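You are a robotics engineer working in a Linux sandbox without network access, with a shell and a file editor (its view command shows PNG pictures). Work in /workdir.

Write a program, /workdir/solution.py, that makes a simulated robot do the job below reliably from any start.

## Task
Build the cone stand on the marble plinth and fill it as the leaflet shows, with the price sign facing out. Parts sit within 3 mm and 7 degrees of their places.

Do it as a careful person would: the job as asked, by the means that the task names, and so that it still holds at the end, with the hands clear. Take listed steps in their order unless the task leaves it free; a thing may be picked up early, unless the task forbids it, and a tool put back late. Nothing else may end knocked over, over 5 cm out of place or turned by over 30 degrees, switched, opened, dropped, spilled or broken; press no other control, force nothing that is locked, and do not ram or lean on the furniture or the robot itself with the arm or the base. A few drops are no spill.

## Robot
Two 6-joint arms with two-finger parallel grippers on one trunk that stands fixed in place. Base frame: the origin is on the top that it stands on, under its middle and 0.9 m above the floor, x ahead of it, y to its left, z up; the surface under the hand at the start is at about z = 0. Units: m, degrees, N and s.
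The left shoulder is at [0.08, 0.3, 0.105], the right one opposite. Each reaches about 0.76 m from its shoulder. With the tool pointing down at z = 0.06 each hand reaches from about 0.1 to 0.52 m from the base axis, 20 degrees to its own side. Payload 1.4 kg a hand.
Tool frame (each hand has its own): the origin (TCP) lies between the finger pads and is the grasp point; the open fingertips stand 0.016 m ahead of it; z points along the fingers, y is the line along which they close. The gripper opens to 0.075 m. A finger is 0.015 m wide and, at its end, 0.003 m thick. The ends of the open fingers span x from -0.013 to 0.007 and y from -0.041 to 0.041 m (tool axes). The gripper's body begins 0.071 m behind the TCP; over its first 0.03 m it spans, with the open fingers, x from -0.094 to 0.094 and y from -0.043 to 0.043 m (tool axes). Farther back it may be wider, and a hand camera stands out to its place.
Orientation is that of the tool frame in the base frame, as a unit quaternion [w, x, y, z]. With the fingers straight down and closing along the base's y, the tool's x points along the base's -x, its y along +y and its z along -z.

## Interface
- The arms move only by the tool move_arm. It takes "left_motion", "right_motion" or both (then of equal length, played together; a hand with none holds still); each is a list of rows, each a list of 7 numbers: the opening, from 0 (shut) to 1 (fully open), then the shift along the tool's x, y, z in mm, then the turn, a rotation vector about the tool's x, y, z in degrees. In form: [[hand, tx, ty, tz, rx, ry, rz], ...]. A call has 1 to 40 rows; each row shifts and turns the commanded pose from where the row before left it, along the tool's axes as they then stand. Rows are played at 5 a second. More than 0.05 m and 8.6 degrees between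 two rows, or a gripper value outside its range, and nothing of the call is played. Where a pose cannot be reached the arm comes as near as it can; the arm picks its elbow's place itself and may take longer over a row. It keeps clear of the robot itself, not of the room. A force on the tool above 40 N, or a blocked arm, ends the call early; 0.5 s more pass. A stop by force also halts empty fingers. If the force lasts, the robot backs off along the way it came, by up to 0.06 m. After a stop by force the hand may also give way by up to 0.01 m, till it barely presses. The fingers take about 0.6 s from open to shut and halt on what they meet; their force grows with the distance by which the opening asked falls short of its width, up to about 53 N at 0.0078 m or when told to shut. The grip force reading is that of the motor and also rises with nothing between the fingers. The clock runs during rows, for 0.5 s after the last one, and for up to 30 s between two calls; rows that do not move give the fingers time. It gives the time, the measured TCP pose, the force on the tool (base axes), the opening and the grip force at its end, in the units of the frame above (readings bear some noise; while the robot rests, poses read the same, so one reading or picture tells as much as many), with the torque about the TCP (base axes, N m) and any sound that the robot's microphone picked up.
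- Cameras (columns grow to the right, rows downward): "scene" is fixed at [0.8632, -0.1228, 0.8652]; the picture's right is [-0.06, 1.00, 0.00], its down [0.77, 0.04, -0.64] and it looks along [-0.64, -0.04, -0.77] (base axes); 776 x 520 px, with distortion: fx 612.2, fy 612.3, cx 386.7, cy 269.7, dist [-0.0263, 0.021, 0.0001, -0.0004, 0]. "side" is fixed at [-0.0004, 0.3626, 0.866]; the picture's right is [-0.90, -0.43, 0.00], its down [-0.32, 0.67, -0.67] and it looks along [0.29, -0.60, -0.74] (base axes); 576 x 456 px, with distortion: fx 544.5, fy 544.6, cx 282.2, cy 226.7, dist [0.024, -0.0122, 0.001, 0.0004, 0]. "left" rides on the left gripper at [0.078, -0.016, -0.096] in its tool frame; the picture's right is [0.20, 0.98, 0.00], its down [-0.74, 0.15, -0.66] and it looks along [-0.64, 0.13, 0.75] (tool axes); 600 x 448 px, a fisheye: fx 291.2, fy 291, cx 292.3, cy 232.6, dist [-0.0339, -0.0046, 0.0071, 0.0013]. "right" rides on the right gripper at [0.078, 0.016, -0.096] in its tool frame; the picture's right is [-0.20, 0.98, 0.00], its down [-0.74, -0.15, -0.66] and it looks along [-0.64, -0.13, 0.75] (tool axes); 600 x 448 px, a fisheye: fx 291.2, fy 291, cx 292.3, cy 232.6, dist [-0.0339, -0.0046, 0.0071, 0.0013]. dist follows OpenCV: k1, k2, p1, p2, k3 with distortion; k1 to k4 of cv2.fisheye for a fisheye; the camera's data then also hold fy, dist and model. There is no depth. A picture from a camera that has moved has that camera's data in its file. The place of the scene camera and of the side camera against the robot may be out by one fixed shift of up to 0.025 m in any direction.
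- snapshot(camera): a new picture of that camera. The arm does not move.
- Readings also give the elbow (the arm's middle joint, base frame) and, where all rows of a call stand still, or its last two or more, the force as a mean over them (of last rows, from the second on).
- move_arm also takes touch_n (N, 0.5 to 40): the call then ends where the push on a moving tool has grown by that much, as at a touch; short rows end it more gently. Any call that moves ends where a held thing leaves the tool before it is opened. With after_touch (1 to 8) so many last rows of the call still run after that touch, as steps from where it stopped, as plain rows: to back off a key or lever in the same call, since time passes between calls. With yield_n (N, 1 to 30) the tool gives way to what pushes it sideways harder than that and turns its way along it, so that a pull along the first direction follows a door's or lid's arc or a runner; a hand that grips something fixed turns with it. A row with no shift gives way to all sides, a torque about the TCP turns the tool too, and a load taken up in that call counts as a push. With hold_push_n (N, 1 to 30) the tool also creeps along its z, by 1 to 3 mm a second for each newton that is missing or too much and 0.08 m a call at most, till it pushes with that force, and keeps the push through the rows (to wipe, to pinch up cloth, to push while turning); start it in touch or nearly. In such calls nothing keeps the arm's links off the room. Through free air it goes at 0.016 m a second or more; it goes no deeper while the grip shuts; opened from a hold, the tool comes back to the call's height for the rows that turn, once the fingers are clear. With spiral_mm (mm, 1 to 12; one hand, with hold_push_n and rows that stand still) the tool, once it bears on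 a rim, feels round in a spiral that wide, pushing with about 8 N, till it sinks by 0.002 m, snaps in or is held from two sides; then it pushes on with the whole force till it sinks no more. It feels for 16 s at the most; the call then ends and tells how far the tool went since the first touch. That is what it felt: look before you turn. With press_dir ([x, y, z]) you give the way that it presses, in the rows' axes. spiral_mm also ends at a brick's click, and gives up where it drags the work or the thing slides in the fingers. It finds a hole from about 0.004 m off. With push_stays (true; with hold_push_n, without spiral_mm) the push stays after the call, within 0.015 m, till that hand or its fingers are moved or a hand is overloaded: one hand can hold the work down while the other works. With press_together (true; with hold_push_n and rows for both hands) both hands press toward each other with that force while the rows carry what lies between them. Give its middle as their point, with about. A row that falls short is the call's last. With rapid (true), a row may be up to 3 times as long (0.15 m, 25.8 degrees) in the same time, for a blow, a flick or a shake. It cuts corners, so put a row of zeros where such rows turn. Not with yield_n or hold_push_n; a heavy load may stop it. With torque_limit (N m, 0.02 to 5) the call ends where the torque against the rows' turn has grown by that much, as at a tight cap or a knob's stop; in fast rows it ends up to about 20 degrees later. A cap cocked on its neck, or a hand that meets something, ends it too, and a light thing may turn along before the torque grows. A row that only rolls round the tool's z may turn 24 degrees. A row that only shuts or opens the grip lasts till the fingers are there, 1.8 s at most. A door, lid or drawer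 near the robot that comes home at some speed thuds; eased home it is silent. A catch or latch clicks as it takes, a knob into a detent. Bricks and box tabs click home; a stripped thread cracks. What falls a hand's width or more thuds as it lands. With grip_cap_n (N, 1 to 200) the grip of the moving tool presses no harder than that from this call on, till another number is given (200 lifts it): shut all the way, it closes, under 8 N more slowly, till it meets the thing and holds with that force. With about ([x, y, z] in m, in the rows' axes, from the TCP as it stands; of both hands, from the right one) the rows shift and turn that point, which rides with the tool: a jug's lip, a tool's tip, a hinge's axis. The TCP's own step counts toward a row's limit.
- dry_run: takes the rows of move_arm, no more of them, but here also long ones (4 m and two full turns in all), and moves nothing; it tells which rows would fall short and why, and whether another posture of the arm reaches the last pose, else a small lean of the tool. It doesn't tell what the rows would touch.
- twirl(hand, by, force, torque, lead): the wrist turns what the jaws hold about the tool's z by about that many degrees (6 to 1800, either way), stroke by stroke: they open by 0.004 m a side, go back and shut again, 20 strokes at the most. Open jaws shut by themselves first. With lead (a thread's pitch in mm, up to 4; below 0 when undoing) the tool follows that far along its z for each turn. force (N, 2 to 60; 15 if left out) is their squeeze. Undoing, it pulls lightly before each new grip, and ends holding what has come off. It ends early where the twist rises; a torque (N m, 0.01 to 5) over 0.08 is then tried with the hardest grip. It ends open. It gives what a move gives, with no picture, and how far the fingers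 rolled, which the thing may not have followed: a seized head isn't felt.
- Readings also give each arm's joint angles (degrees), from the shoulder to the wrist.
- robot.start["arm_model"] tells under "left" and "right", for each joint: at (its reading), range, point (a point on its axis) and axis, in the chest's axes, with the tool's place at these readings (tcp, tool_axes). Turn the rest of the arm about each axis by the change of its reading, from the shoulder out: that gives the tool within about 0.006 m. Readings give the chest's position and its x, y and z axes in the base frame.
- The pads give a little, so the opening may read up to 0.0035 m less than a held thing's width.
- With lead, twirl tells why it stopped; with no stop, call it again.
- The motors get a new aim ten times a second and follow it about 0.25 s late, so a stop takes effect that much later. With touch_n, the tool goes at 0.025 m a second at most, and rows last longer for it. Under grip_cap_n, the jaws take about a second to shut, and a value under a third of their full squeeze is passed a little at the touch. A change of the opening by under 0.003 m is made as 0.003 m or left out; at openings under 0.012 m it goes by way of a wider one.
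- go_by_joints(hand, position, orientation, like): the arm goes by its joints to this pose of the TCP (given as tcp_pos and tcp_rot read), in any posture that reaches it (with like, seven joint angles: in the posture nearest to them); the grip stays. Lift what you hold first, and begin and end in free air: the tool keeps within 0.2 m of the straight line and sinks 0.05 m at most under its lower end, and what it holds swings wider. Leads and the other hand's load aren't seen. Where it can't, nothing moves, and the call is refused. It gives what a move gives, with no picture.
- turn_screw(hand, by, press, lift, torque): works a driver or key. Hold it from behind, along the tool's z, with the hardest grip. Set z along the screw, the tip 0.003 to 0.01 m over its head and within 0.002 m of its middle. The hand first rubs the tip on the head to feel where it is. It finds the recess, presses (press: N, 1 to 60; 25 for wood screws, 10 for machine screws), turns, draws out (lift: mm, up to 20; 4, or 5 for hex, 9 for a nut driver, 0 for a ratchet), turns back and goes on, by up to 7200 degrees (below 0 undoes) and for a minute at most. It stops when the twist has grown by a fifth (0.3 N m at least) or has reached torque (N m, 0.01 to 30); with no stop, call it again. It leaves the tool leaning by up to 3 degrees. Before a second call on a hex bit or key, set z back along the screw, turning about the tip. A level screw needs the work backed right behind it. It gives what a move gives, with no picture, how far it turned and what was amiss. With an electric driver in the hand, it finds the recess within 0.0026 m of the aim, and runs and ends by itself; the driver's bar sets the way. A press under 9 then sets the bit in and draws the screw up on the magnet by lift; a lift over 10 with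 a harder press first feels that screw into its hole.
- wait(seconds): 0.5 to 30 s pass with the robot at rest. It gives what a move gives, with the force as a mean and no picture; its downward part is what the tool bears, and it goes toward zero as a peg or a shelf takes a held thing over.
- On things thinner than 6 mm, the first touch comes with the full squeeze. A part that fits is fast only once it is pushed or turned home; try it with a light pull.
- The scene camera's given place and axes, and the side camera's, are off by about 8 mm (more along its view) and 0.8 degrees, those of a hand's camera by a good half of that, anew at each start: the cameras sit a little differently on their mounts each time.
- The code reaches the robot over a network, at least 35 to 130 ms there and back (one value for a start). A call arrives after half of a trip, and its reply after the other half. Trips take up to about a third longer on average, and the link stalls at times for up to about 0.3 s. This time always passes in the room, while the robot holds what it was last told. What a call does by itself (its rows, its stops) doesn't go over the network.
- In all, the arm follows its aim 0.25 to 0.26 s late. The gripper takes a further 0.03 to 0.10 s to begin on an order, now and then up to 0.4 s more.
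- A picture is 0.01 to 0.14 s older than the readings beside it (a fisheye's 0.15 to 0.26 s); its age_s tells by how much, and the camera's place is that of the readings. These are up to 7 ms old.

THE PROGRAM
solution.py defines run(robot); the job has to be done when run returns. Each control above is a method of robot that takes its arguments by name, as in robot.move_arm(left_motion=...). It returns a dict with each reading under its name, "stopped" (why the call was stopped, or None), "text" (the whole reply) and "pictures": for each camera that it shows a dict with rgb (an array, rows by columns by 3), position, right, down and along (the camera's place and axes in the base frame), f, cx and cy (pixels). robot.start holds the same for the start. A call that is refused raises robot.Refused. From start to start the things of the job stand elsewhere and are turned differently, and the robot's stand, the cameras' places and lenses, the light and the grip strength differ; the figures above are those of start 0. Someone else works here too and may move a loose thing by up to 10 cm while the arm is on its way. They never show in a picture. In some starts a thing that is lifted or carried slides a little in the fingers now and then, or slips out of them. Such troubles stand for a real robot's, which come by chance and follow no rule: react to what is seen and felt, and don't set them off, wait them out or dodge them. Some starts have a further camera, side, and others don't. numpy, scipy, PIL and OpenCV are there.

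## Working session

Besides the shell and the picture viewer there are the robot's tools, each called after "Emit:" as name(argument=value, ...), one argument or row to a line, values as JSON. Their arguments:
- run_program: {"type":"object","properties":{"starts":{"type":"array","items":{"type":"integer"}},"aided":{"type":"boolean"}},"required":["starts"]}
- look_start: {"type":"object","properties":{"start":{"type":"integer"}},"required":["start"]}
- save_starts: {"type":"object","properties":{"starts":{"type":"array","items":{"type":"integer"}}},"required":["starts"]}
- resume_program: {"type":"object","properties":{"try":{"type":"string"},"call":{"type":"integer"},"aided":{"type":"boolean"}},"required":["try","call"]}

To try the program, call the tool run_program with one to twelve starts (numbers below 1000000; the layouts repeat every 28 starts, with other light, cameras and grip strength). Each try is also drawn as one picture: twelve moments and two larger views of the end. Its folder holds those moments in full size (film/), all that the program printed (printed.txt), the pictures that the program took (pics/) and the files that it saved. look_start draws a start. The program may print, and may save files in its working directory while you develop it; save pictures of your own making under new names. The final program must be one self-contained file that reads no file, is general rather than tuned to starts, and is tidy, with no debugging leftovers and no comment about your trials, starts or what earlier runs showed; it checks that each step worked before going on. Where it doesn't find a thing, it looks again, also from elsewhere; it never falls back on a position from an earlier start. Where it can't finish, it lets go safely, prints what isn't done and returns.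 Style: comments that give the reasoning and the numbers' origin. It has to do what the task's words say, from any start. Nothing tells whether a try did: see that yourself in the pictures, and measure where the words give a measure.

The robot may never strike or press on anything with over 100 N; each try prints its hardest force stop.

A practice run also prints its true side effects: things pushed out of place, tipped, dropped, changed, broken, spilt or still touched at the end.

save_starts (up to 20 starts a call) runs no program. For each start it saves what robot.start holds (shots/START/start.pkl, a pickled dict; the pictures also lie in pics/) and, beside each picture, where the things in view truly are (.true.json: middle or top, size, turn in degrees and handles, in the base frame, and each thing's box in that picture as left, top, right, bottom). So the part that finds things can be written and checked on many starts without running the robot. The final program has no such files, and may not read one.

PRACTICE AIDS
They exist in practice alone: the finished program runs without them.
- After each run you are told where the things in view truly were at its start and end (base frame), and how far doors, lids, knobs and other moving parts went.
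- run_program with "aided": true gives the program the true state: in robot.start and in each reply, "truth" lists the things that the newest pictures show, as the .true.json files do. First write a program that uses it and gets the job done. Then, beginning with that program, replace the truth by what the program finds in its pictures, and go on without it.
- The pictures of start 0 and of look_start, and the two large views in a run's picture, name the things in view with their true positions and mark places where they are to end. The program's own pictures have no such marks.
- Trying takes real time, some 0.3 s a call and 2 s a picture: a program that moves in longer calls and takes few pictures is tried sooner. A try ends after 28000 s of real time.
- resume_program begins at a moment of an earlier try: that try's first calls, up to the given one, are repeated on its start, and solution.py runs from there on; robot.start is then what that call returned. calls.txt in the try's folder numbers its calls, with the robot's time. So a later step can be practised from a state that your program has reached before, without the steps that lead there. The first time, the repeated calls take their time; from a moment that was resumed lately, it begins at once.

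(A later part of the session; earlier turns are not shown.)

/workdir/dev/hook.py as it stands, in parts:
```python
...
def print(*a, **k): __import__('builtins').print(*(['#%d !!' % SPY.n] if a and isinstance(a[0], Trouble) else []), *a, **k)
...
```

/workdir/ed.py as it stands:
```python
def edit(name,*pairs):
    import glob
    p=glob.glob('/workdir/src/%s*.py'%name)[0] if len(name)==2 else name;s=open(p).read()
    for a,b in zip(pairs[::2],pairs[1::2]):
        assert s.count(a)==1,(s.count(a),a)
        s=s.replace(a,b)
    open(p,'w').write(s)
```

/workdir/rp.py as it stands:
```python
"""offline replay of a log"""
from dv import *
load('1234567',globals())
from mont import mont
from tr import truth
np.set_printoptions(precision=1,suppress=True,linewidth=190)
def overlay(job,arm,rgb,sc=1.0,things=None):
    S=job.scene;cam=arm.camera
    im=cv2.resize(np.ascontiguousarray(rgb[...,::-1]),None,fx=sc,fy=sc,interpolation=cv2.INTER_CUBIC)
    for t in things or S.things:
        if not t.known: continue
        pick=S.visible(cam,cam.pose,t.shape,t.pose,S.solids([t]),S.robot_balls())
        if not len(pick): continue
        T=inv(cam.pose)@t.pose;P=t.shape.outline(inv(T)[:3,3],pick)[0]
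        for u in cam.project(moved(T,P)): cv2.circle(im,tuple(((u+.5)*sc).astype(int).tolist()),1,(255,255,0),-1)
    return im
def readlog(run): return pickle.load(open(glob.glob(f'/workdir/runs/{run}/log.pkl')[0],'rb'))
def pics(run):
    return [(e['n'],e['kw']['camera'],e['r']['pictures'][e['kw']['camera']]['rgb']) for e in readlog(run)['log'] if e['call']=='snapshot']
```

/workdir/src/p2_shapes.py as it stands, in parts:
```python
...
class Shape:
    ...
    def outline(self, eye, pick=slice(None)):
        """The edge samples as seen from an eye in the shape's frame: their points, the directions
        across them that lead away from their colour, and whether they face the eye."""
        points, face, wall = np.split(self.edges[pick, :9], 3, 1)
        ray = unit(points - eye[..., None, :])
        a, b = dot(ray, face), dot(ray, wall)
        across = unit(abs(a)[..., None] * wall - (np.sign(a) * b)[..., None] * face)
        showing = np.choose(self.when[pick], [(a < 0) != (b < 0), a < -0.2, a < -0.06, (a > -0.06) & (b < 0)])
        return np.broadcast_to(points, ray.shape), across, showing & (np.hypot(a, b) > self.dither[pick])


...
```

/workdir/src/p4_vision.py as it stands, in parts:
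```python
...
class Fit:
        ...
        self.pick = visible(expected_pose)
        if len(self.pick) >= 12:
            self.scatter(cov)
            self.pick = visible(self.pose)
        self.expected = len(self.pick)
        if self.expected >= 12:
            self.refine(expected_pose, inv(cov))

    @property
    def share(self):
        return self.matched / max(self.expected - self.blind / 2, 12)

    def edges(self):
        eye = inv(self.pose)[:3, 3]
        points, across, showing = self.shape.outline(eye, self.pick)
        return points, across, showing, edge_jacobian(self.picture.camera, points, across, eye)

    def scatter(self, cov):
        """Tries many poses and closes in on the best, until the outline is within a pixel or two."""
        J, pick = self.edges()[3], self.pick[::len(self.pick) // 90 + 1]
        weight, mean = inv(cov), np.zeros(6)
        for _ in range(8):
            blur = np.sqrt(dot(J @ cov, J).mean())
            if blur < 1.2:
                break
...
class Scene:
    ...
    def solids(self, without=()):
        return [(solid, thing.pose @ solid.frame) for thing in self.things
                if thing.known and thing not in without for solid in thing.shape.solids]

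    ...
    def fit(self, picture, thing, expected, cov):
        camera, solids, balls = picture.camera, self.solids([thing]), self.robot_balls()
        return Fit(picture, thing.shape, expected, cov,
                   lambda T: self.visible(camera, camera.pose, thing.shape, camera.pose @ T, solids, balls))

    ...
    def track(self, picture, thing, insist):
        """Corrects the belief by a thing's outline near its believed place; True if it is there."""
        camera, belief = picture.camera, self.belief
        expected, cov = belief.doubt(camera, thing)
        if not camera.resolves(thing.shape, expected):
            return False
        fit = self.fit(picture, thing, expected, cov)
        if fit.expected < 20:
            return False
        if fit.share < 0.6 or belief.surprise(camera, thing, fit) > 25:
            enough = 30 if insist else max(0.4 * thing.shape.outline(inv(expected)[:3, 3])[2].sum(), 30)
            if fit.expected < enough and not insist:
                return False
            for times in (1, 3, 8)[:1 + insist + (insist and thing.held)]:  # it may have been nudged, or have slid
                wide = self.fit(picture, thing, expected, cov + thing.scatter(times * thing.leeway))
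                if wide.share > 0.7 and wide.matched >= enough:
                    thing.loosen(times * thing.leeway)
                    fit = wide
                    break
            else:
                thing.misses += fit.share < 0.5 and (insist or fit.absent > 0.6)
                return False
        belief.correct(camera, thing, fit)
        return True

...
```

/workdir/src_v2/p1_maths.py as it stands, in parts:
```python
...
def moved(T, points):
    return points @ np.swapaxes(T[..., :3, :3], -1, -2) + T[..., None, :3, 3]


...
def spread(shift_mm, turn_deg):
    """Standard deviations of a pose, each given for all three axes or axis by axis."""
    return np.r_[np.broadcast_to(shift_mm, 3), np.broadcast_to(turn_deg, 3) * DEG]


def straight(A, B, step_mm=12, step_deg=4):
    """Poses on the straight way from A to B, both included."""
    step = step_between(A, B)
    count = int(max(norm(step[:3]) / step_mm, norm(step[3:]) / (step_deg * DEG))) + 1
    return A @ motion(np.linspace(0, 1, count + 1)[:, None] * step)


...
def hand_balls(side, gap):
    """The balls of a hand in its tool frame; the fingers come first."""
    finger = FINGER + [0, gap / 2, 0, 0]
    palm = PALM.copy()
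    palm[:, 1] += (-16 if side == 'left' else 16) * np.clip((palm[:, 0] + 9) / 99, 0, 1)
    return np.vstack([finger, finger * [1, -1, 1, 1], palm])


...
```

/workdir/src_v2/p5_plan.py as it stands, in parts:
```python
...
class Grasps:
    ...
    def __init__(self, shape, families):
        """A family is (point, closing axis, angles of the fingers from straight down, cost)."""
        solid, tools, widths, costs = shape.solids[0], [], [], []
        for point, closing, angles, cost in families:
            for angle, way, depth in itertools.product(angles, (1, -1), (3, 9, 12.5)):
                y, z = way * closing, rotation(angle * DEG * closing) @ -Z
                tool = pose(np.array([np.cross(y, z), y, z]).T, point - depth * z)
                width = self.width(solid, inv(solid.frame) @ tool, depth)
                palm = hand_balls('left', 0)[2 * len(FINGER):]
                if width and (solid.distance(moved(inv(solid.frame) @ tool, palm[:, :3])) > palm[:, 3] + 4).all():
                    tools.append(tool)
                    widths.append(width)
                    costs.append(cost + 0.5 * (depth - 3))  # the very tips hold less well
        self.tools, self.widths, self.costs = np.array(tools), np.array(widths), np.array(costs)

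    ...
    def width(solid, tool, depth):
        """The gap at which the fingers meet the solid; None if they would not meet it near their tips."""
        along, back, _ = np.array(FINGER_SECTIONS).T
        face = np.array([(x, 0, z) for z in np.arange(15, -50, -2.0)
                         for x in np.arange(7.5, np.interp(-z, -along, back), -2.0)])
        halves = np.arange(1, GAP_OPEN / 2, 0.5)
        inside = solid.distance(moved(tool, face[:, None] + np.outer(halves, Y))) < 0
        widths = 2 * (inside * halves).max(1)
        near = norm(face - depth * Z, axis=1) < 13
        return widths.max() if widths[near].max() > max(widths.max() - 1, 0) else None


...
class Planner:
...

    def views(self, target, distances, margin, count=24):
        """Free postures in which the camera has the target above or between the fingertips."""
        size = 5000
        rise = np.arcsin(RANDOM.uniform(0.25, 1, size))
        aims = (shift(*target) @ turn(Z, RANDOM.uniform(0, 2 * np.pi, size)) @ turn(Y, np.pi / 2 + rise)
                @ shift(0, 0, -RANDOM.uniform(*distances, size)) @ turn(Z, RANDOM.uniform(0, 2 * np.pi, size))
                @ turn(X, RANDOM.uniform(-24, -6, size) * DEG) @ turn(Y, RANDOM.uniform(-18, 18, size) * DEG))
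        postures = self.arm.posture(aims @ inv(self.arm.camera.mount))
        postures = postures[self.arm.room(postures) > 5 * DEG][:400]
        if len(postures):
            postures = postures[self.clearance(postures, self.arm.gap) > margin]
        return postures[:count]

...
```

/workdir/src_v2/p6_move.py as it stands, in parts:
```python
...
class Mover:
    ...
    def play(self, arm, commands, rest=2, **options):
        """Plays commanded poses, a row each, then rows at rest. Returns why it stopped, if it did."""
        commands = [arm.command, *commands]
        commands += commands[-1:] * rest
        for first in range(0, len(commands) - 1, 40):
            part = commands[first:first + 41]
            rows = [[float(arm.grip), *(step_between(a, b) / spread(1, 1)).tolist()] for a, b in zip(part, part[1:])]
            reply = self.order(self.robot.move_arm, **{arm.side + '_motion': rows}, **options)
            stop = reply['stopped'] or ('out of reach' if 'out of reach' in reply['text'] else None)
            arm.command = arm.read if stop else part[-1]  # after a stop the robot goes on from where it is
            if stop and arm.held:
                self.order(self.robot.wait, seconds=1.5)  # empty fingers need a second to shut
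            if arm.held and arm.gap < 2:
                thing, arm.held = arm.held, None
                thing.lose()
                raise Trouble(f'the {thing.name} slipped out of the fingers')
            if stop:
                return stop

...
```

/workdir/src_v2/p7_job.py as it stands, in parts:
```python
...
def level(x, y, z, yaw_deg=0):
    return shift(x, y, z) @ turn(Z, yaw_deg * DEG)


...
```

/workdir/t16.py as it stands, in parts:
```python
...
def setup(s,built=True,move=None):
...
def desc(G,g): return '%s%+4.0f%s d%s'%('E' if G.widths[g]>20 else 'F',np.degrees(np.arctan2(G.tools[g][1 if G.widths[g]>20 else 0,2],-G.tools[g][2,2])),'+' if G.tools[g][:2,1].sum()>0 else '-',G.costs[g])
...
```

```bash
cd /workdir; export OMP_NUM_THREADS=1 OPENBLAS_NUM_THREADS=1; python - <<'E'
from ed import edit
edit('p2',"a < -0.06, (a > -0.06) & (b < 0)","a < -0.04, (a > -0.04) & (b < 0)")
edit('p3',
'''    @property
    def leeway(self):
        """What a nudge or a slide may change; between the pads, that is mostly within their plane."""
        if self.flat:
            return spread((4, 4, 0), (0, 0, 2))
        return spread(3, 500 / self.shape.size) * ([1, 0.4, 1, 0.4, 1, 0.4] if self.held else 1)
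''','''    @property
    def leeway(self):
        """What a nudge or a slide may change. Between the pads, a plate can only move within
        their plane; a round thing can also roll a little."""
        if self.flat:
            return spread((4, 4, 0), (0, 0, 2))
        across = (0.15 if self.shape.solids[0].thickness else 0.4) if self.held else 1
        return spread(3, 500 / self.shape.size) * [1, across, 1, across, 1, across]
''')
edit('p4',
'''                return False
            for times in (1, 3, 8)''','''                return False
            enough = max(enough, fit.matched * (0.95 if fit.share > 0.7 else 1.2))  # only a better fit will do
            for times in (1, 3, 8)''',
"thing.misses += fit.share < 0.5 and","thing.misses += fit.share < 0.45 and")
edit('p5',"for angle, way, depth in itertools.product(angles, (1, -1), (3, 9, 12.5)):",
"""# The greatest depths let the tips skim over the table for a plate that lies flat.
            for angle, way, depth in itertools.product(angles, (1, -1), (3, 9, 12.5, 15, 18)[:5 if solid.thickness else 3]):""",
'''        """The gap at which the fingers meet the solid; None if they would not meet it near their tips."""''',
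'''        """The gap at which the fingers meet the solid; None if they would not meet it near their
        tips, or with less than 30 mm² of a pad."""''',
'''        return widths.max() if widths[near].max() > max(widths.max() - 1, 0) else None
''','''        touching = near & (widths > max(widths.max() - 1.5, 0))
        return widths.max() if 4 * touching.sum() >= (30 if solid.thickness else 1) else None
''',
"count=24):","count=32):")
edit('p6','''        commands = [arm.command, *commands]
        commands += commands[-1:] * rest
''','''        commands = [arm.command, *commands]
        commands[1:] = [T for a, b in zip(commands, commands[1:]) for T in straight(a, b, 45, 8.4)[1:]]  # a row's limits
        commands += commands[-1:] * rest
''')
E
python - <<'E'
from t16 import *
job,T=setup(0)
for t in (job.sign,job.uprights[0],job.shelf,job.cones[0]):
    G=t.shape.grasps;print(t.name,len(G.widths),collections.Counter(G.widths.tolist()))
for t in (job.sign,job.uprights[0],job.shelf):
  G=t.shape.grasps
  for rest in t.shape.rests:
    tools=level(300,-300,0,0)@rest@G.tools
    hb=[ (moved(T,hand_balls('left',w+12)[:,:3])[:,2]-hand_balls('left',w+12)[:,3]).min() for T,w in zip(tools,G.widths)]
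    print(t.name,[(desc(G,g),G.tools[g][:3,3].round().tolist(),round(float(hb[g]),1)) for g in range(len(hb)) if hb[g]>0 and t is not job.shelf])
E
```

```text
price sign 474 Counter({57.0: 260, 6.0: 123, 5.0: 91})
first upright 272 Counter({28.0: 110, 6.0: 80, 5.0: 70, 40.0: 8, 39.0: 4})
shelf 172 Counter({57.0: 172})
red cone 212 Counter({55.0: 56, 56.0: 17, 46.0: 15, 52.0: 13, 37.0: 13, 28.0: 12, 54.0: 8, 53.0: 7, 38.0: 7, 29.0: 7, 47.0: 6, 39.0: 6, 30.0: 6, 48.0: 5, 44.0: 4, 27.0: 4, 26.0: 4, 50.0: 3, 49.0: 3, 43.0: 3, 36.0: 3, 35.0: 3, 34.0: 3, 25.0: 2, 51.0: 1, 45.0: 1})
price sign [('E-105+ d6.0', [0.0, 14.0, 13.0], 1.0), ('E-105- d4.75', [0.0, 12.0, 14.0], 0.1), ('E-105- d6.0', [0.0, 14.0, 13.0], 2.5), ('E -90+ d4.75', [0.0, 12.0, 17.0], 0.2), ('E -90+ d6.0', [0.0, 15.0, 17.0], 2.7), ('E -90- d4.75', [0.0, 12.0, 17.0], 0.2), ('E -90- d6.0', [0.0, 15.0, 17.0], 2.7), ('E -75+ d4.75', [0.0, 12.0, 20.0], 0.1), ('E -75+ d6.0', [0.0, 14.0, 21.0], 2.5), ('E -75- d6.0', [0.0, 14.0, 21.0], 1.0), ('E -60+ d4.75', [0.0, 11.0, 23.0], 0.1), ('E -60+ d6.0', [0.0, 13.0, 25.0], 2.2), ('E-105+ d6.5', [0.0, 14.0, 4.0], 1.0), ('E-105- d5.25', [0.0, 12.0, 5.0], 0.1), ('E-105- d6.5', [0.0, 14.0, 4.0], 2.5), ('E -90+ d5.25', [0.0, 12.0, 8.0], 0.2), ('E -90+ d6.5', [0.0, 15.0, 8.0], 2.7), ('E -90- d5.25', [0.0, 12.0, 8.0], 0.2), ('E -90- d6.5', [0.0, 15.0, 8.0], 2.7), ('E -75+ d5.25', [0.0, 12.0, 11.0], 0.1), ('E -75+ d6.5', [0.0, 14.0, 12.0], 2.5), ('E -75- d6.5', [0.0, 14.0, 12.0], 1.0), ('E -60+ d5.25', [0.0, 11.0, 14.0], 0.1), ('E -60+ d6.5', [0.0, 13.0, 16.0], 2.2), ('E -60- d8.0', [0.0, 16.0, 17.0], 1.8)]
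price sign [('E +60- d4.75', [0.0, -11.0, 23.0], 0.1), ('E +60- d6.0', [0.0, -13.0, 25.0], 2.2), ('E +75+ d6.0', [0.0, -14.0, 21.0], 1.0), ('E +75- d4.75', [0.0, -12.0, 20.0], 0.1), ('E +75- d6.0', [0.0, -14.0, 21.0], 2.5), ('E +90+ d4.75', [0.0, -12.0, 17.0], 0.2), ('E +90+ d6.0', [0.0, -15.0, 17.0], 2.7), ('E +90- d4.75', [0.0, -12.0, 17.0], 0.2), ('E +90- d6.0', [0.0, -15.0, 17.0], 2.7), ('E+105+ d4.75', [0.0, -12.0, 14.0], 0.1), ('E+105+ d6.0', [0.0, -14.0, 13.0], 2.5), ('E+105- d6.0', [0.0, -14.0, 13.0], 1.0), ('E +60+ d8.0', [0.0, -16.0, 17.0], 1.8), ('E +60- d5.25', [0.0, -11.0, 14.0], 0.1), ('E +60- d6.5', [0.0, -13.0, 16.0], 2.2), ('E +75+ d6.5', [0.0, -14.0, 12.0], 1.0), ('E +75- d5.25', [0.0, -12.0, 11.0], 0.1), ('E +75- d6.5', [0.0, -14.0, 12.0], 2.5), ('E +90+ d5.25', [0.0, -12.0, 8.0], 0.2), ('E +90+ d6.5', [0.0, -15.0, 8.0], 2.7), ('E +90- d5.25', [0.0, -12.0, 8.0], 0.2), ('E +90- d6.5', [0.0, -15.0, 8.0], 2.7), ('E+105+ d5.25', [0.0, -12.0, 5.0], 0.1), ('E+105+ d6.5', [0.0, -14.0, 4.0], 2.5), ('E+105- d6.5', [0.0, -14.0, 4.0], 1.0)]
first upright [('E-105+ d7.0', [0.0, 14.0, 32.0], 1.0), ('E-105- d5.75', [0.0, 12.0, 33.0], 0.1), ('E-105- d7.0', [0.0, 14.0, 32.0], 2.5), ('E -90+ d5.75', [0.0, 12.0, 36.0], 0.2), ('E -90+ d7.0', [0.0, 15.0, 36.0], 2.7), ('E -90- d5.75', [0.0, 12.0, 36.0], 0.2), ('E -90- d7.0', [0.0, 15.0, 36.0], 2.7), ('E -75+ d5.75', [0.0, 12.0, 39.0], 0.1), ('E -75+ d7.0', [0.0, 14.0, 40.0], 2.5), ('E -75- d7.0', [0.0, 14.0, 40.0], 1.0), ('E -60+ d5.75', [0.0, 11.0, 42.0], 0.1), ('E -60+ d7.0', [0.0, 13.0, 44.0], 2.2), ('E -90+ d8.75', [-0.0, 12.0, -3.0], 0.2), ('E -90+ d10.0', [-0.0, 15.0, -3.0], 2.7), ('E -90- d8.75', [-0.0, 12.0, -3.0], 0.2), ('E -90- d10.0', [-0.0, 15.0, -3.0], 2.7)]
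shelf []
```

```bash
cd /workdir && wc -l src/*.py dev/*.py && cat mk.sh && cat src/p7*.py
```

```text
   196 src/p1_maths.py
   278 src/p2_shapes.py
   278 src/p3_belief.py
   345 src/p4_vision.py
   225 src/p5_plan.py
   190 src/p6_move.py
   399 src/p7_job.py
    89 dev/hook.py
     9 dev/m1.py
    13 dev/m2.py
     2 dev/m3.py
    31 dev/x1.py
    37 dev/x2.py
    33 dev/x3.py
    19 dev/x4.py
    41 dev/x_cal18.py
    99 dev/x_lib.py
  2284 total
#!/bin/bash
cd /workdir; cat src/p*.py dev/hook.py dev/$1.py > solution.py; python -m py_compile solution.py && wc -l solution.py


# ---------------------------------------------------------------- the job

def level(x, y, z, yaw_deg=0):
    return shift(x, y, z) @ turn(Z, yaw_deg * DEG)


class Seat:
    """A place for a thing, on a carrier or on the table. The thing comes down to it from above.

    depth: how long the tab and its slot overlap; 0 for a loose fit.
    stages: the heights at which the hand halts to look and to correct.
    releases: the heights at which it may let go, where there is no room to go all the way."""

    def __init__(self, carrier, local, depth=0, stages=(25, 8), releases=(0,)):
        self.carrier, self.local, self.depth, self.releases = carrier, local, depth, releases
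        self.stages = (depth + 16, depth + 3.5) if depth else stages

    @property
    def pose(self):
        return self.carrier.pose @ self.local if self.carrier else self.local


# The next step with a thing: the tool's pose is that for taking it or, once it is held, for leaving it.
Step = collections.namedtuple('Step', 'score arm grasp tool seat')


class Job(Mover):
    FOOT, TAB = 13, 18  # the lengths of the parts' lower tabs and of an upright's upper one
    CONE_GRIP = 14  # N; enough for a cone's weight, and gentle on its paper

    def __init__(self, robot):
        super().__init__(robot)
        new = self.scene.new
        upright, shelf, sign = upright_shape(), shelf_shape(), sign_shape()
        cones = [ConeShape(colour) for colour in (RED, YELLOW, GREEN)]
        standard_grasps(upright, shelf, sign, cones)
        self.plinth = plinth = new('plinth', plinth_shape(), flat=True)
        self.parts_board = board = new('parts board', parts_board_shape(), flat=True)
        self.cone_board = new('cone board', cone_board_shape(), flat=True)
        self.leaflet = new('leaflet', leaflet_shape(), flat=True)
        self.shelf = new('shelf', shelf)
        self.uprights = [new(f'{which} upright', upright) for which in ('first', 'second')]
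        self.sign = new('price sign', sign)
        self.cones = [new(f'{name} cone', shape) for name, shape in zip(('red', 'yellow', 'green'), cones)]
        new('bottle cap', cap_shape(), flat=True)

        # Where the parts wait on their board, and where the leaflet has them.
        slots = [level(70, 10, HOLDER_TOP, 90), level(70, -80, HOLDER_TOP, 90), level(70, 100, HOLDER_TOP)]
        self.shelf.seats = [Seat(board, level(-50, 0, HOLDER_TOP + 4, 90), releases=(1,))]
        self.sign.seats = [Seat(board, slot @ way @ shift(0, 0, -SIGN_FOOT), self.FOOT)
                           for slot in slots[::-1] for way in (EYE, HALF_TURN)]
        for part, way in zip(self.uprights, (1, -1)):
            part.seats = [Seat(board, slot @ shift(0, 0, -UPRIGHT_FOOT), self.FOOT) for slot in slots[:2][::way]]
        for part in (self.shelf, self.sign, *self.uprights):
            part.put(board, part.seats[0].local, spread(1, 1))
        upright_z = PLINTH_TOP - UPRIGHT_FOOT
        self.end_slots = [Seat(plinth, level(x, ROW_Y, upright_z, 90), self.FOOT) for x in (-SLOT_X, SLOT_X)]
        self.goals = dict(zip(self.uprights, self.end_slots))
        self.goals[self.shelf] = Seat(plinth, level(0, ROW_Y, upright_z + UPRIGHT_SHOULDER + 4), self.TAB)
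        for cone, x in zip(self.cones, (-CONE_PITCH, 0, CONE_PITCH)):  # the tip stands in the plinth's hole
            self.goals[cone] = Seat(plinth, level(x, ROW_Y, 73), stages=(90, 26), releases=(1.5, 10))
        self.goals[self.sign] = Seat(plinth, level(0, SIGN_Y, PLINTH_TOP - SIGN_FOOT), self.FOOT, releases=(0, 7))
        for part, goal in self.goals.items():
            part.seats = part.seats + (self.end_slots if part in self.uprights else [goal])
        self.done, self.failures = set(), collections.Counter()

    # ---- getting to know the table and the arms

    def explore(self):
        """Finds all things. Until then the hands stay above the tallest loose thing, and short of
        the far side, where the leaflet and the bottle stand."""
        self.scene.keep_out = [Solid([[(150, 0), (900, 0), (900, 280), (575, 280), (490, 140), (150, 140)]], 2000, ON_EDGE)]
        for arm in self.arms:  # leaning the upper arm back lifts the hand straight off what lies under it
            postures = np.linspace(arm.q, arm.q - [0, 26 * DEG, 0, 0, 0, 0], 8)[1:]
            self.play(arm, link_frames(SHOULDERS[arm.side], postures)[:, 6])
        self.overlook()
        wanted = [self.plinth, self.parts_board, self.cone_board, self.leaflet, *self.cones]
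        spots = itertools.cycle(self.SPOTS)
        for count in range(3 * len(self.SPOTS)):
            unsure = [thing for thing in wanted if not thing.confirmed or thing.misses]
            if not unsure:
                self.scene.keep_out = [block((200, 2000, 230), (740, 0, 115))]
                return
            found = [thing for thing in unsure if thing.known and not thing.misses]
            self.survey(found[count % len(found)].pose[:2, 3] if found and count % 4 < 3 else next(spots))
        raise Trouble('not found: ' + ', '.join(thing.name for thing in unsure))

    def calibrate(self):
        """Lets each arm look at the plinth and at its own board from the most telling postures."""
        for arm in self.arms[::-1]:
            self.park(self.other(arm))
            board = min(self.parts_board, self.cone_board, key=lambda board: norm((board.pose - arm.base)[:2, 3]))
            for things in [[self.plinth]] * 4 + [[board, *self.scene.cargo(board)]] * 3:
                self.inspect(arm, things, (170, 330))

    # ---- choosing how to bring a thing to its seat

    def lift(self, thing):
        """How far a thing has to go straight up to come clear of what holds it."""
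        balls = moved_balls(thing.pose, thing.shape.balls)
        return next((height for height in (28, 40, 55, 70)
                     if self.scene.clearance(balls + [0, 0, height, 0], [thing]) > 5), 90)

    def prospects(self, arm, thing, seat, tools, widths):
        """For each grasp: the merit of leaving the thing at a seat, the tool's pose, and the release."""
        planner = Planner(self.scene, arm, [thing], alone=True)
        merits, poses = zip(*(planner.best_tools(thing.shape, shift(0, 0, release) @ seat.pose, tools, widths,
                                                 LEAVING, seat.stages[0] - release) for release in seat.releases))
        merits = np.array(merits) - 2 * np.arange(len(merits))[:, None]
        best, each = merits.argmax(0), np.arange(len(tools))
        return merits[best, each], np.array(poses)[best, each], np.array(seat.releases)[best]

    def held_prospect(self, thing, seat):
        arm = thing.carrier
        return [each[0] for each in self.prospects(arm, thing, seat, inv(thing.local)[None], np.array([arm.gap]))]

    def is_free(self, seat, thing):
        return all(norm((part.pose - seat.pose)[:2, 3]) > 20
                   for part in (self.sign, *self.uprights) if part.known and part is not thing)

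    def stopovers(self, thing):
        """Seats where a thing can be left and taken anew: those on the parts board, then bare spots."""
        yield from (seat for seat in thing.seats if seat.carrier is self.parts_board and self.is_free(seat, thing))
        others = [(solid, inv(frame)) for solid, frame in self.scene.solids([thing])]
        boards = self.parts_board, self.cone_board
        for _ in range(1500):
            rests = thing.shape.rests[:1] if thing in self.cones else thing.shape.rests
            T = level(RANDOM.uniform(170, 470), RANDOM.uniform(*sorted(board.pose[1, 3] for board in boards)), 0,
                      RANDOM.uniform(0, 360)) @ RANDOM.choice(rests)
            balls = moved_balls(T, thing.shape.balls)
            on = [board for board in boards if (abs(moved(inv(board.pose), balls[:, :3])[:, :2]) < [122, 132]).all()]
            floors = [board.shape.solids[0] for board in on]
            T, balls = shift(0, 0, BOARD_TOP * len(on)) @ T, balls + [0, 0, BOARD_TOP * len(on), 0]
            if all((solid.distance(moved(back, balls[:, :3])) > balls[:, 3] + 20).all()
                   for solid, back in others if not any(solid is floor for floor in floors)):
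                yield Seat(None, T, releases=(1.5,))

    def plan(self, thing, goal, stopovers=()):
        """The best step to go on with: straight to the goal if that leaves room enough, or else
        to a stopover from which another grasp gets there."""
        grasps = thing.shape.grasps

        def all_grasps(seat):
            return {arm: self.prospects(arm, thing, seat, grasps.tools, grasps.widths)[0] for arm in self.arms}

        def score(merit, costs=grasps.costs):
            return np.minimum(merit, 4) + 0.3 * (merit - 2 * costs)

        def first_leg(seat, merits):
            if thing.held:
                merit, tool, _ = self.held_prospect(thing, seat)
                return Step(score(merit, 0) + 2, thing.carrier, None, tool, seat)
            steps = []
            for arm, (merit, tools) in taking.items():
                scores = score(np.minimum(merit, merits[arm]))
                steps.append(Step(scores.max(), arm, scores.argmax(), tools[scores.argmax()], seat))
            return max(steps, key=lambda step: step.score)

        taking = {arm: Planner(self.scene, arm, [thing], alone=True).best_tools(
            thing.shape, thing.pose, grasps.tools, grasps.widths, TAKING, self.lift(thing))
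            for arm in self.arms if not thing.held}
        leaving = all_grasps(goal)
        # No stopover can do better than the worse end of the way.
        bar = min(max((score(merit).max() for merit, _ in taking.values()), default=5),
                  max(score(merit).max() for merit in leaving.values()), 5) - 3
        best = first_leg(goal, leaving)
        for count, seat in enumerate(itertools.islice(stopovers, 40)):
            if best.score > bar - count / 10:
                break
            there = all_grasps(seat)
            onward = max(score(np.minimum(there[arm], leaving[arm])).max() for arm in self.arms)
            step = first_leg(seat, there)
            if min(step.score, onward) - 2 > best.score:
                best = step._replace(score=min(step.score, onward) - 2)
        return best

    # ---- taking and leaving

    def pick(self, thing, step):
        arm, width = step.arm, thing.shape.grasps.widths[step.grasp]
        relative, rise = inv(thing.pose) @ step.tool, self.lift(thing)
        self.park(self.other(arm))
        self.set_gap(arm, opening(width, TAKING))
        self.travel(arm, arm.posture(step.tool @ shift(0, 0, -BACK_OFF)))
        self.look(arm.camera, [thing])
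        tips = np.array([(0, -width / 2, 10), (0, width / 2, 10)])

        def aim(back):
            tool = thing.pose @ relative
            if not self.is_sure(thing) or norm((tool - step.tool)[:3, 3]) > 12:
                raise Trouble(f'the {thing.name} is no longer where it was')
            return tool @ shift(0, 0, -back)

        try:
            for back, tolerance in ((25, 2), (0, 1.2)):
                self.steer(arm, lambda: aim(back), tips, tolerance, [thing])
            before = aim(0)
            self.set_gap(arm, 0, grip_cap_n=self.CONE_GRIP if thing in self.cones else 200)
            if not max(width - 8, 2) < arm.gap < width + 5:
                raise Trouble(f'the fingers did not close on the {thing.name}')
        except Trouble:
            self.set_gap(arm, opening(width, TAKING))
            self.glide(arm, step.tool @ shift(0, 0, -BACK_OFF))
            raise
        # The pads centre and square the thing; only what is off within their plane stays so.
        off = step_between(before, arm.pose) * [1, 0, 1, 0, 1, 0]
        thing.put(arm, inv(relative @ motion(off)), spread(1, (2, 1.5, 2)))
        arm.held, thing.misses = thing, 0
        self.glide(arm, shift(0, 0, rise) @ arm.pose, 4)
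        self.look(arm.camera, [thing])

    def place(self, thing, seat):
        arm = thing.carrier
        _, tool, release = self.held_prospect(thing, seat)
        turned = inv(seat.pose) @ shift(0, 0, -release) @ tool @ thing.local  # the symmetry that was chosen
        subjects = [thing, seat.carrier] if seat.carrier else []
        points = thing.shape.balls[:, :3]
        heights = moved(seat.pose @ turned, points)[:, 2]
        lowest = points[heights < heights.min() + 5]

        def aim(height):
            now = shift(0, 0, height) @ seat.pose @ turned @ inv(thing.local)
            if not all(self.is_sure(each) for each in subjects) or norm((now - tool)[:2, 3]) > 30:
                raise Trouble(f'the {thing.name} or its seat is not where it should be')
            return now

        def come_to(height, tolerance):
            return self.steer(arm, lambda: aim(height), moved(thing.local, lowest), tolerance, subjects)

        self.park(self.other(arm))
        self.travel(arm, arm.posture(aim(seat.stages[0])))
        seen = self.look(arm.camera, subjects)
        try:
            for attempt in range(5):
                if seat.depth and not self.watcher and (attempt or not seen >= set(subjects)):
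                    self.watch(arm, subjects)
                come_to(seat.stages[0], 2)
                come_to(seat.stages[1], 0.7 if seat.depth else 1.5)
                if not seat.depth:
                    self.glide(arm, aim(release), 4)
                    break
                self.glide(arm, aim(release - 1 if release else -8), 3)  # a push of some 8 N
                if attempt >= 2 and (arm.pose - aim(release))[2, 3] > 3:
                    self.play(arm, [], hold_push_n=10, spiral_mm=4, press_dir=(-arm.pose[2, :3]).tolist())
                self.relax(arm)
                thing.loosen(thing.leeway / 4)
                self.look_on(arm, subjects)
                if self.offset(thing, seat)[0] < release + 3:
                    break
                self.back_up(arm, seat)
            else:
                raise Trouble(f'the {thing.name} does not go into its place')
        except Trouble:
            if arm.held:
                self.back_up(arm, seat)
            raise
        self.park(self.other(arm))
        arm.held = None
        thing.put(seat.carrier, seat.local @ turned, spread((1.5, 1.5, 3), 3))
        self.set_gap(arm, opening(max(arm.gap, 6), LEAVING))
        self.glide(arm, arm.pose @ shift(0, 0, -BACK_OFF))
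        self.look(arm.camera, [thing])

    def back_up(self, arm, seat):
        """Lifts the held thing straight out of its seat."""
        self.glide(arm, shift(0, 0, max(seat.stages[0] - (arm.held.pose - seat.pose)[2, 3], 0)) @ arm.pose, 4)
        arm.strain(1.5)

    def watch(self, arm, things):
        """Brings the other hand's camera to where it sees both the held thing and its seat."""
        if self.inspect(self.other(arm), things, (170, 300)):
            self.watcher = self.other(arm)

    # ---- checking, and the order of the work

    def offset(self, thing, seat):
        """How far (mm) and by what angle a thing is from a seat, up to its symmetries."""
        steps = np.array([step_between(seat.pose @ symmetry, thing.pose) for symmetry in thing.shape.symmetries])
        if thing in self.cones:
            steps[:, 5] = 0
        return norm(steps[0, :3]), norm(steps[:, 3:], axis=1).min()

    def check(self, thing):
        """Looks whether a thing sits in its place. A near miss gets a second and a third look."""
        self.done.discard(thing)
        for _ in range(3):
            self.locate(thing)
            if thing in self.uprights:
                nearest = min(self.end_slots, key=lambda slot: self.offset(thing, slot))
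                if self.offset(thing, nearest)[0] < 20:
                    self.goals[thing] = nearest
            distance, angle = self.offset(thing, self.goals[thing])
            if distance < 2.4 and angle < 5.5 * DEG:  # a little within the task's 3 mm and 7 degrees
                thing.hand_over(self.plinth, spread(0.5, 1))
                self.done.add(thing)
            if thing in self.done or distance > 8:
                break
            thing.loosen(thing.leeway / 2)
        return thing in self.done

    def next_part(self):
        """The part that the leaflet's order calls for; None when all are done."""
        held = [arm.held for arm in self.arms if arm.held]
        if held:
            return held[0]
        uprights = [upright for upright in self.uprights if upright not in self.done]
        if uprights:  # either may go into either slot
            taken = [self.goals[upright] for upright in self.uprights if upright in self.done]
            for upright in uprights:
                if not self.is_sure(upright) and self.check(upright):
                    return self.next_part()
            pairs = [(upright, slot) for upright in uprights for slot in self.end_slots if slot not in taken]
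            upright, self.goals[upright] = max(pairs, key=lambda pair: self.plan(*pair).score - self.failures[pair[0]])
            return upright
        red, yellow, green = self.cones  # the middle one goes in best while it has no neighbours
        cones = sorted([yellow, red, green], key=lambda cone: self.failures[cone])
        return next((part for part in [self.shelf, *cones, self.sign] if part not in self.done), None)

    def advance(self, thing):
        """Takes a thing to its place or to a stopover, and checks the outcome."""
        for other in self.scene.things:  # whatever has been moved may be in the way
            if other.confirmed and other.misses > 1 and not other.held and other is not thing:
                self.check(other) if other in self.done else self.locate(other)
        if not self.is_sure(self.plinth):
            self.locate(self.plinth)
        if not thing.held and self.check(thing):
            return
        goal, stopovers = self.goals[thing], []
        while True:
            step = self.plan(thing, goal, itertools.chain(stopovers, self.stopovers(thing)))
            # A cone that lies awkwardly waits for its turn to come again: the others may make room.
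            if step.score < (-4 * self.failures[thing] if thing in self.cones and not thing.held else -15):
                raise Trouble(f'no good grasp brings the {thing.name} on')
            try:
                if thing.held:
                    self.place(thing, step.seat)
                    break
                self.pick(thing, step)
                stopovers = [step.seat]
            except Trouble:
                if thing.held or self.is_sure(thing):
                    step.arm.setbacks.append(step.tool)
                raise
        if step.seat is goal and not self.check(thing):
            raise Trouble(f'the {thing.name} has not stayed in its place')

    def review(self):
        """Looks the finished stand over; a part that does not show in its place is checked by itself."""
        parts, seen = list(self.goals), set()
        for part in parts:
            part.loosen(part.leeway / 3)
        for _ in range(3):
            seen |= self.inspect(self.arm_for(self.plinth.pose[:3, 3]), [self.plinth, *parts], (190, 300))
        for part in parts:
            if part not in seen or not self.is_sure(part) or self.offset(part, self.goals[part])[0] > 2.4:
                self.check(part)

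    def build(self):
        self.explore()
        self.calibrate()
        for _ in range(60):
            thing = None
            try:
                thing = self.next_part()
                if thing:
                    self.advance(thing)
                else:
                    self.review()
                    if self.done >= set(self.goals):
                        return
            except Trouble as trouble:
                print(trouble)
                self.failures[thing] += 1
                if self.failures[thing] > 10:
                    return

    def finish(self):
        """Puts down whatever is still held, takes the hands away and tells what is not done."""
        for arm in self.arms:
            try:
                if arm.held:
                    seats = itertools.islice(self.stopovers(arm.held), 60)
                    self.place(arm.held, max(seats, key=lambda seat: self.held_prospect(arm.held, seat)[0]))
                self.park(arm)
            except Trouble as trouble:
                print(trouble)
        missing = [part.name for part in self.goals if part not in self.done]
        print('Not in place: ' + ', '.join(missing) if missing else 'The stand is built and filled.')


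def run(robot):
    job = Job(robot)
    try:
        job.build()
    except Trouble as trouble:
        print(trouble)
    job.finish()
```

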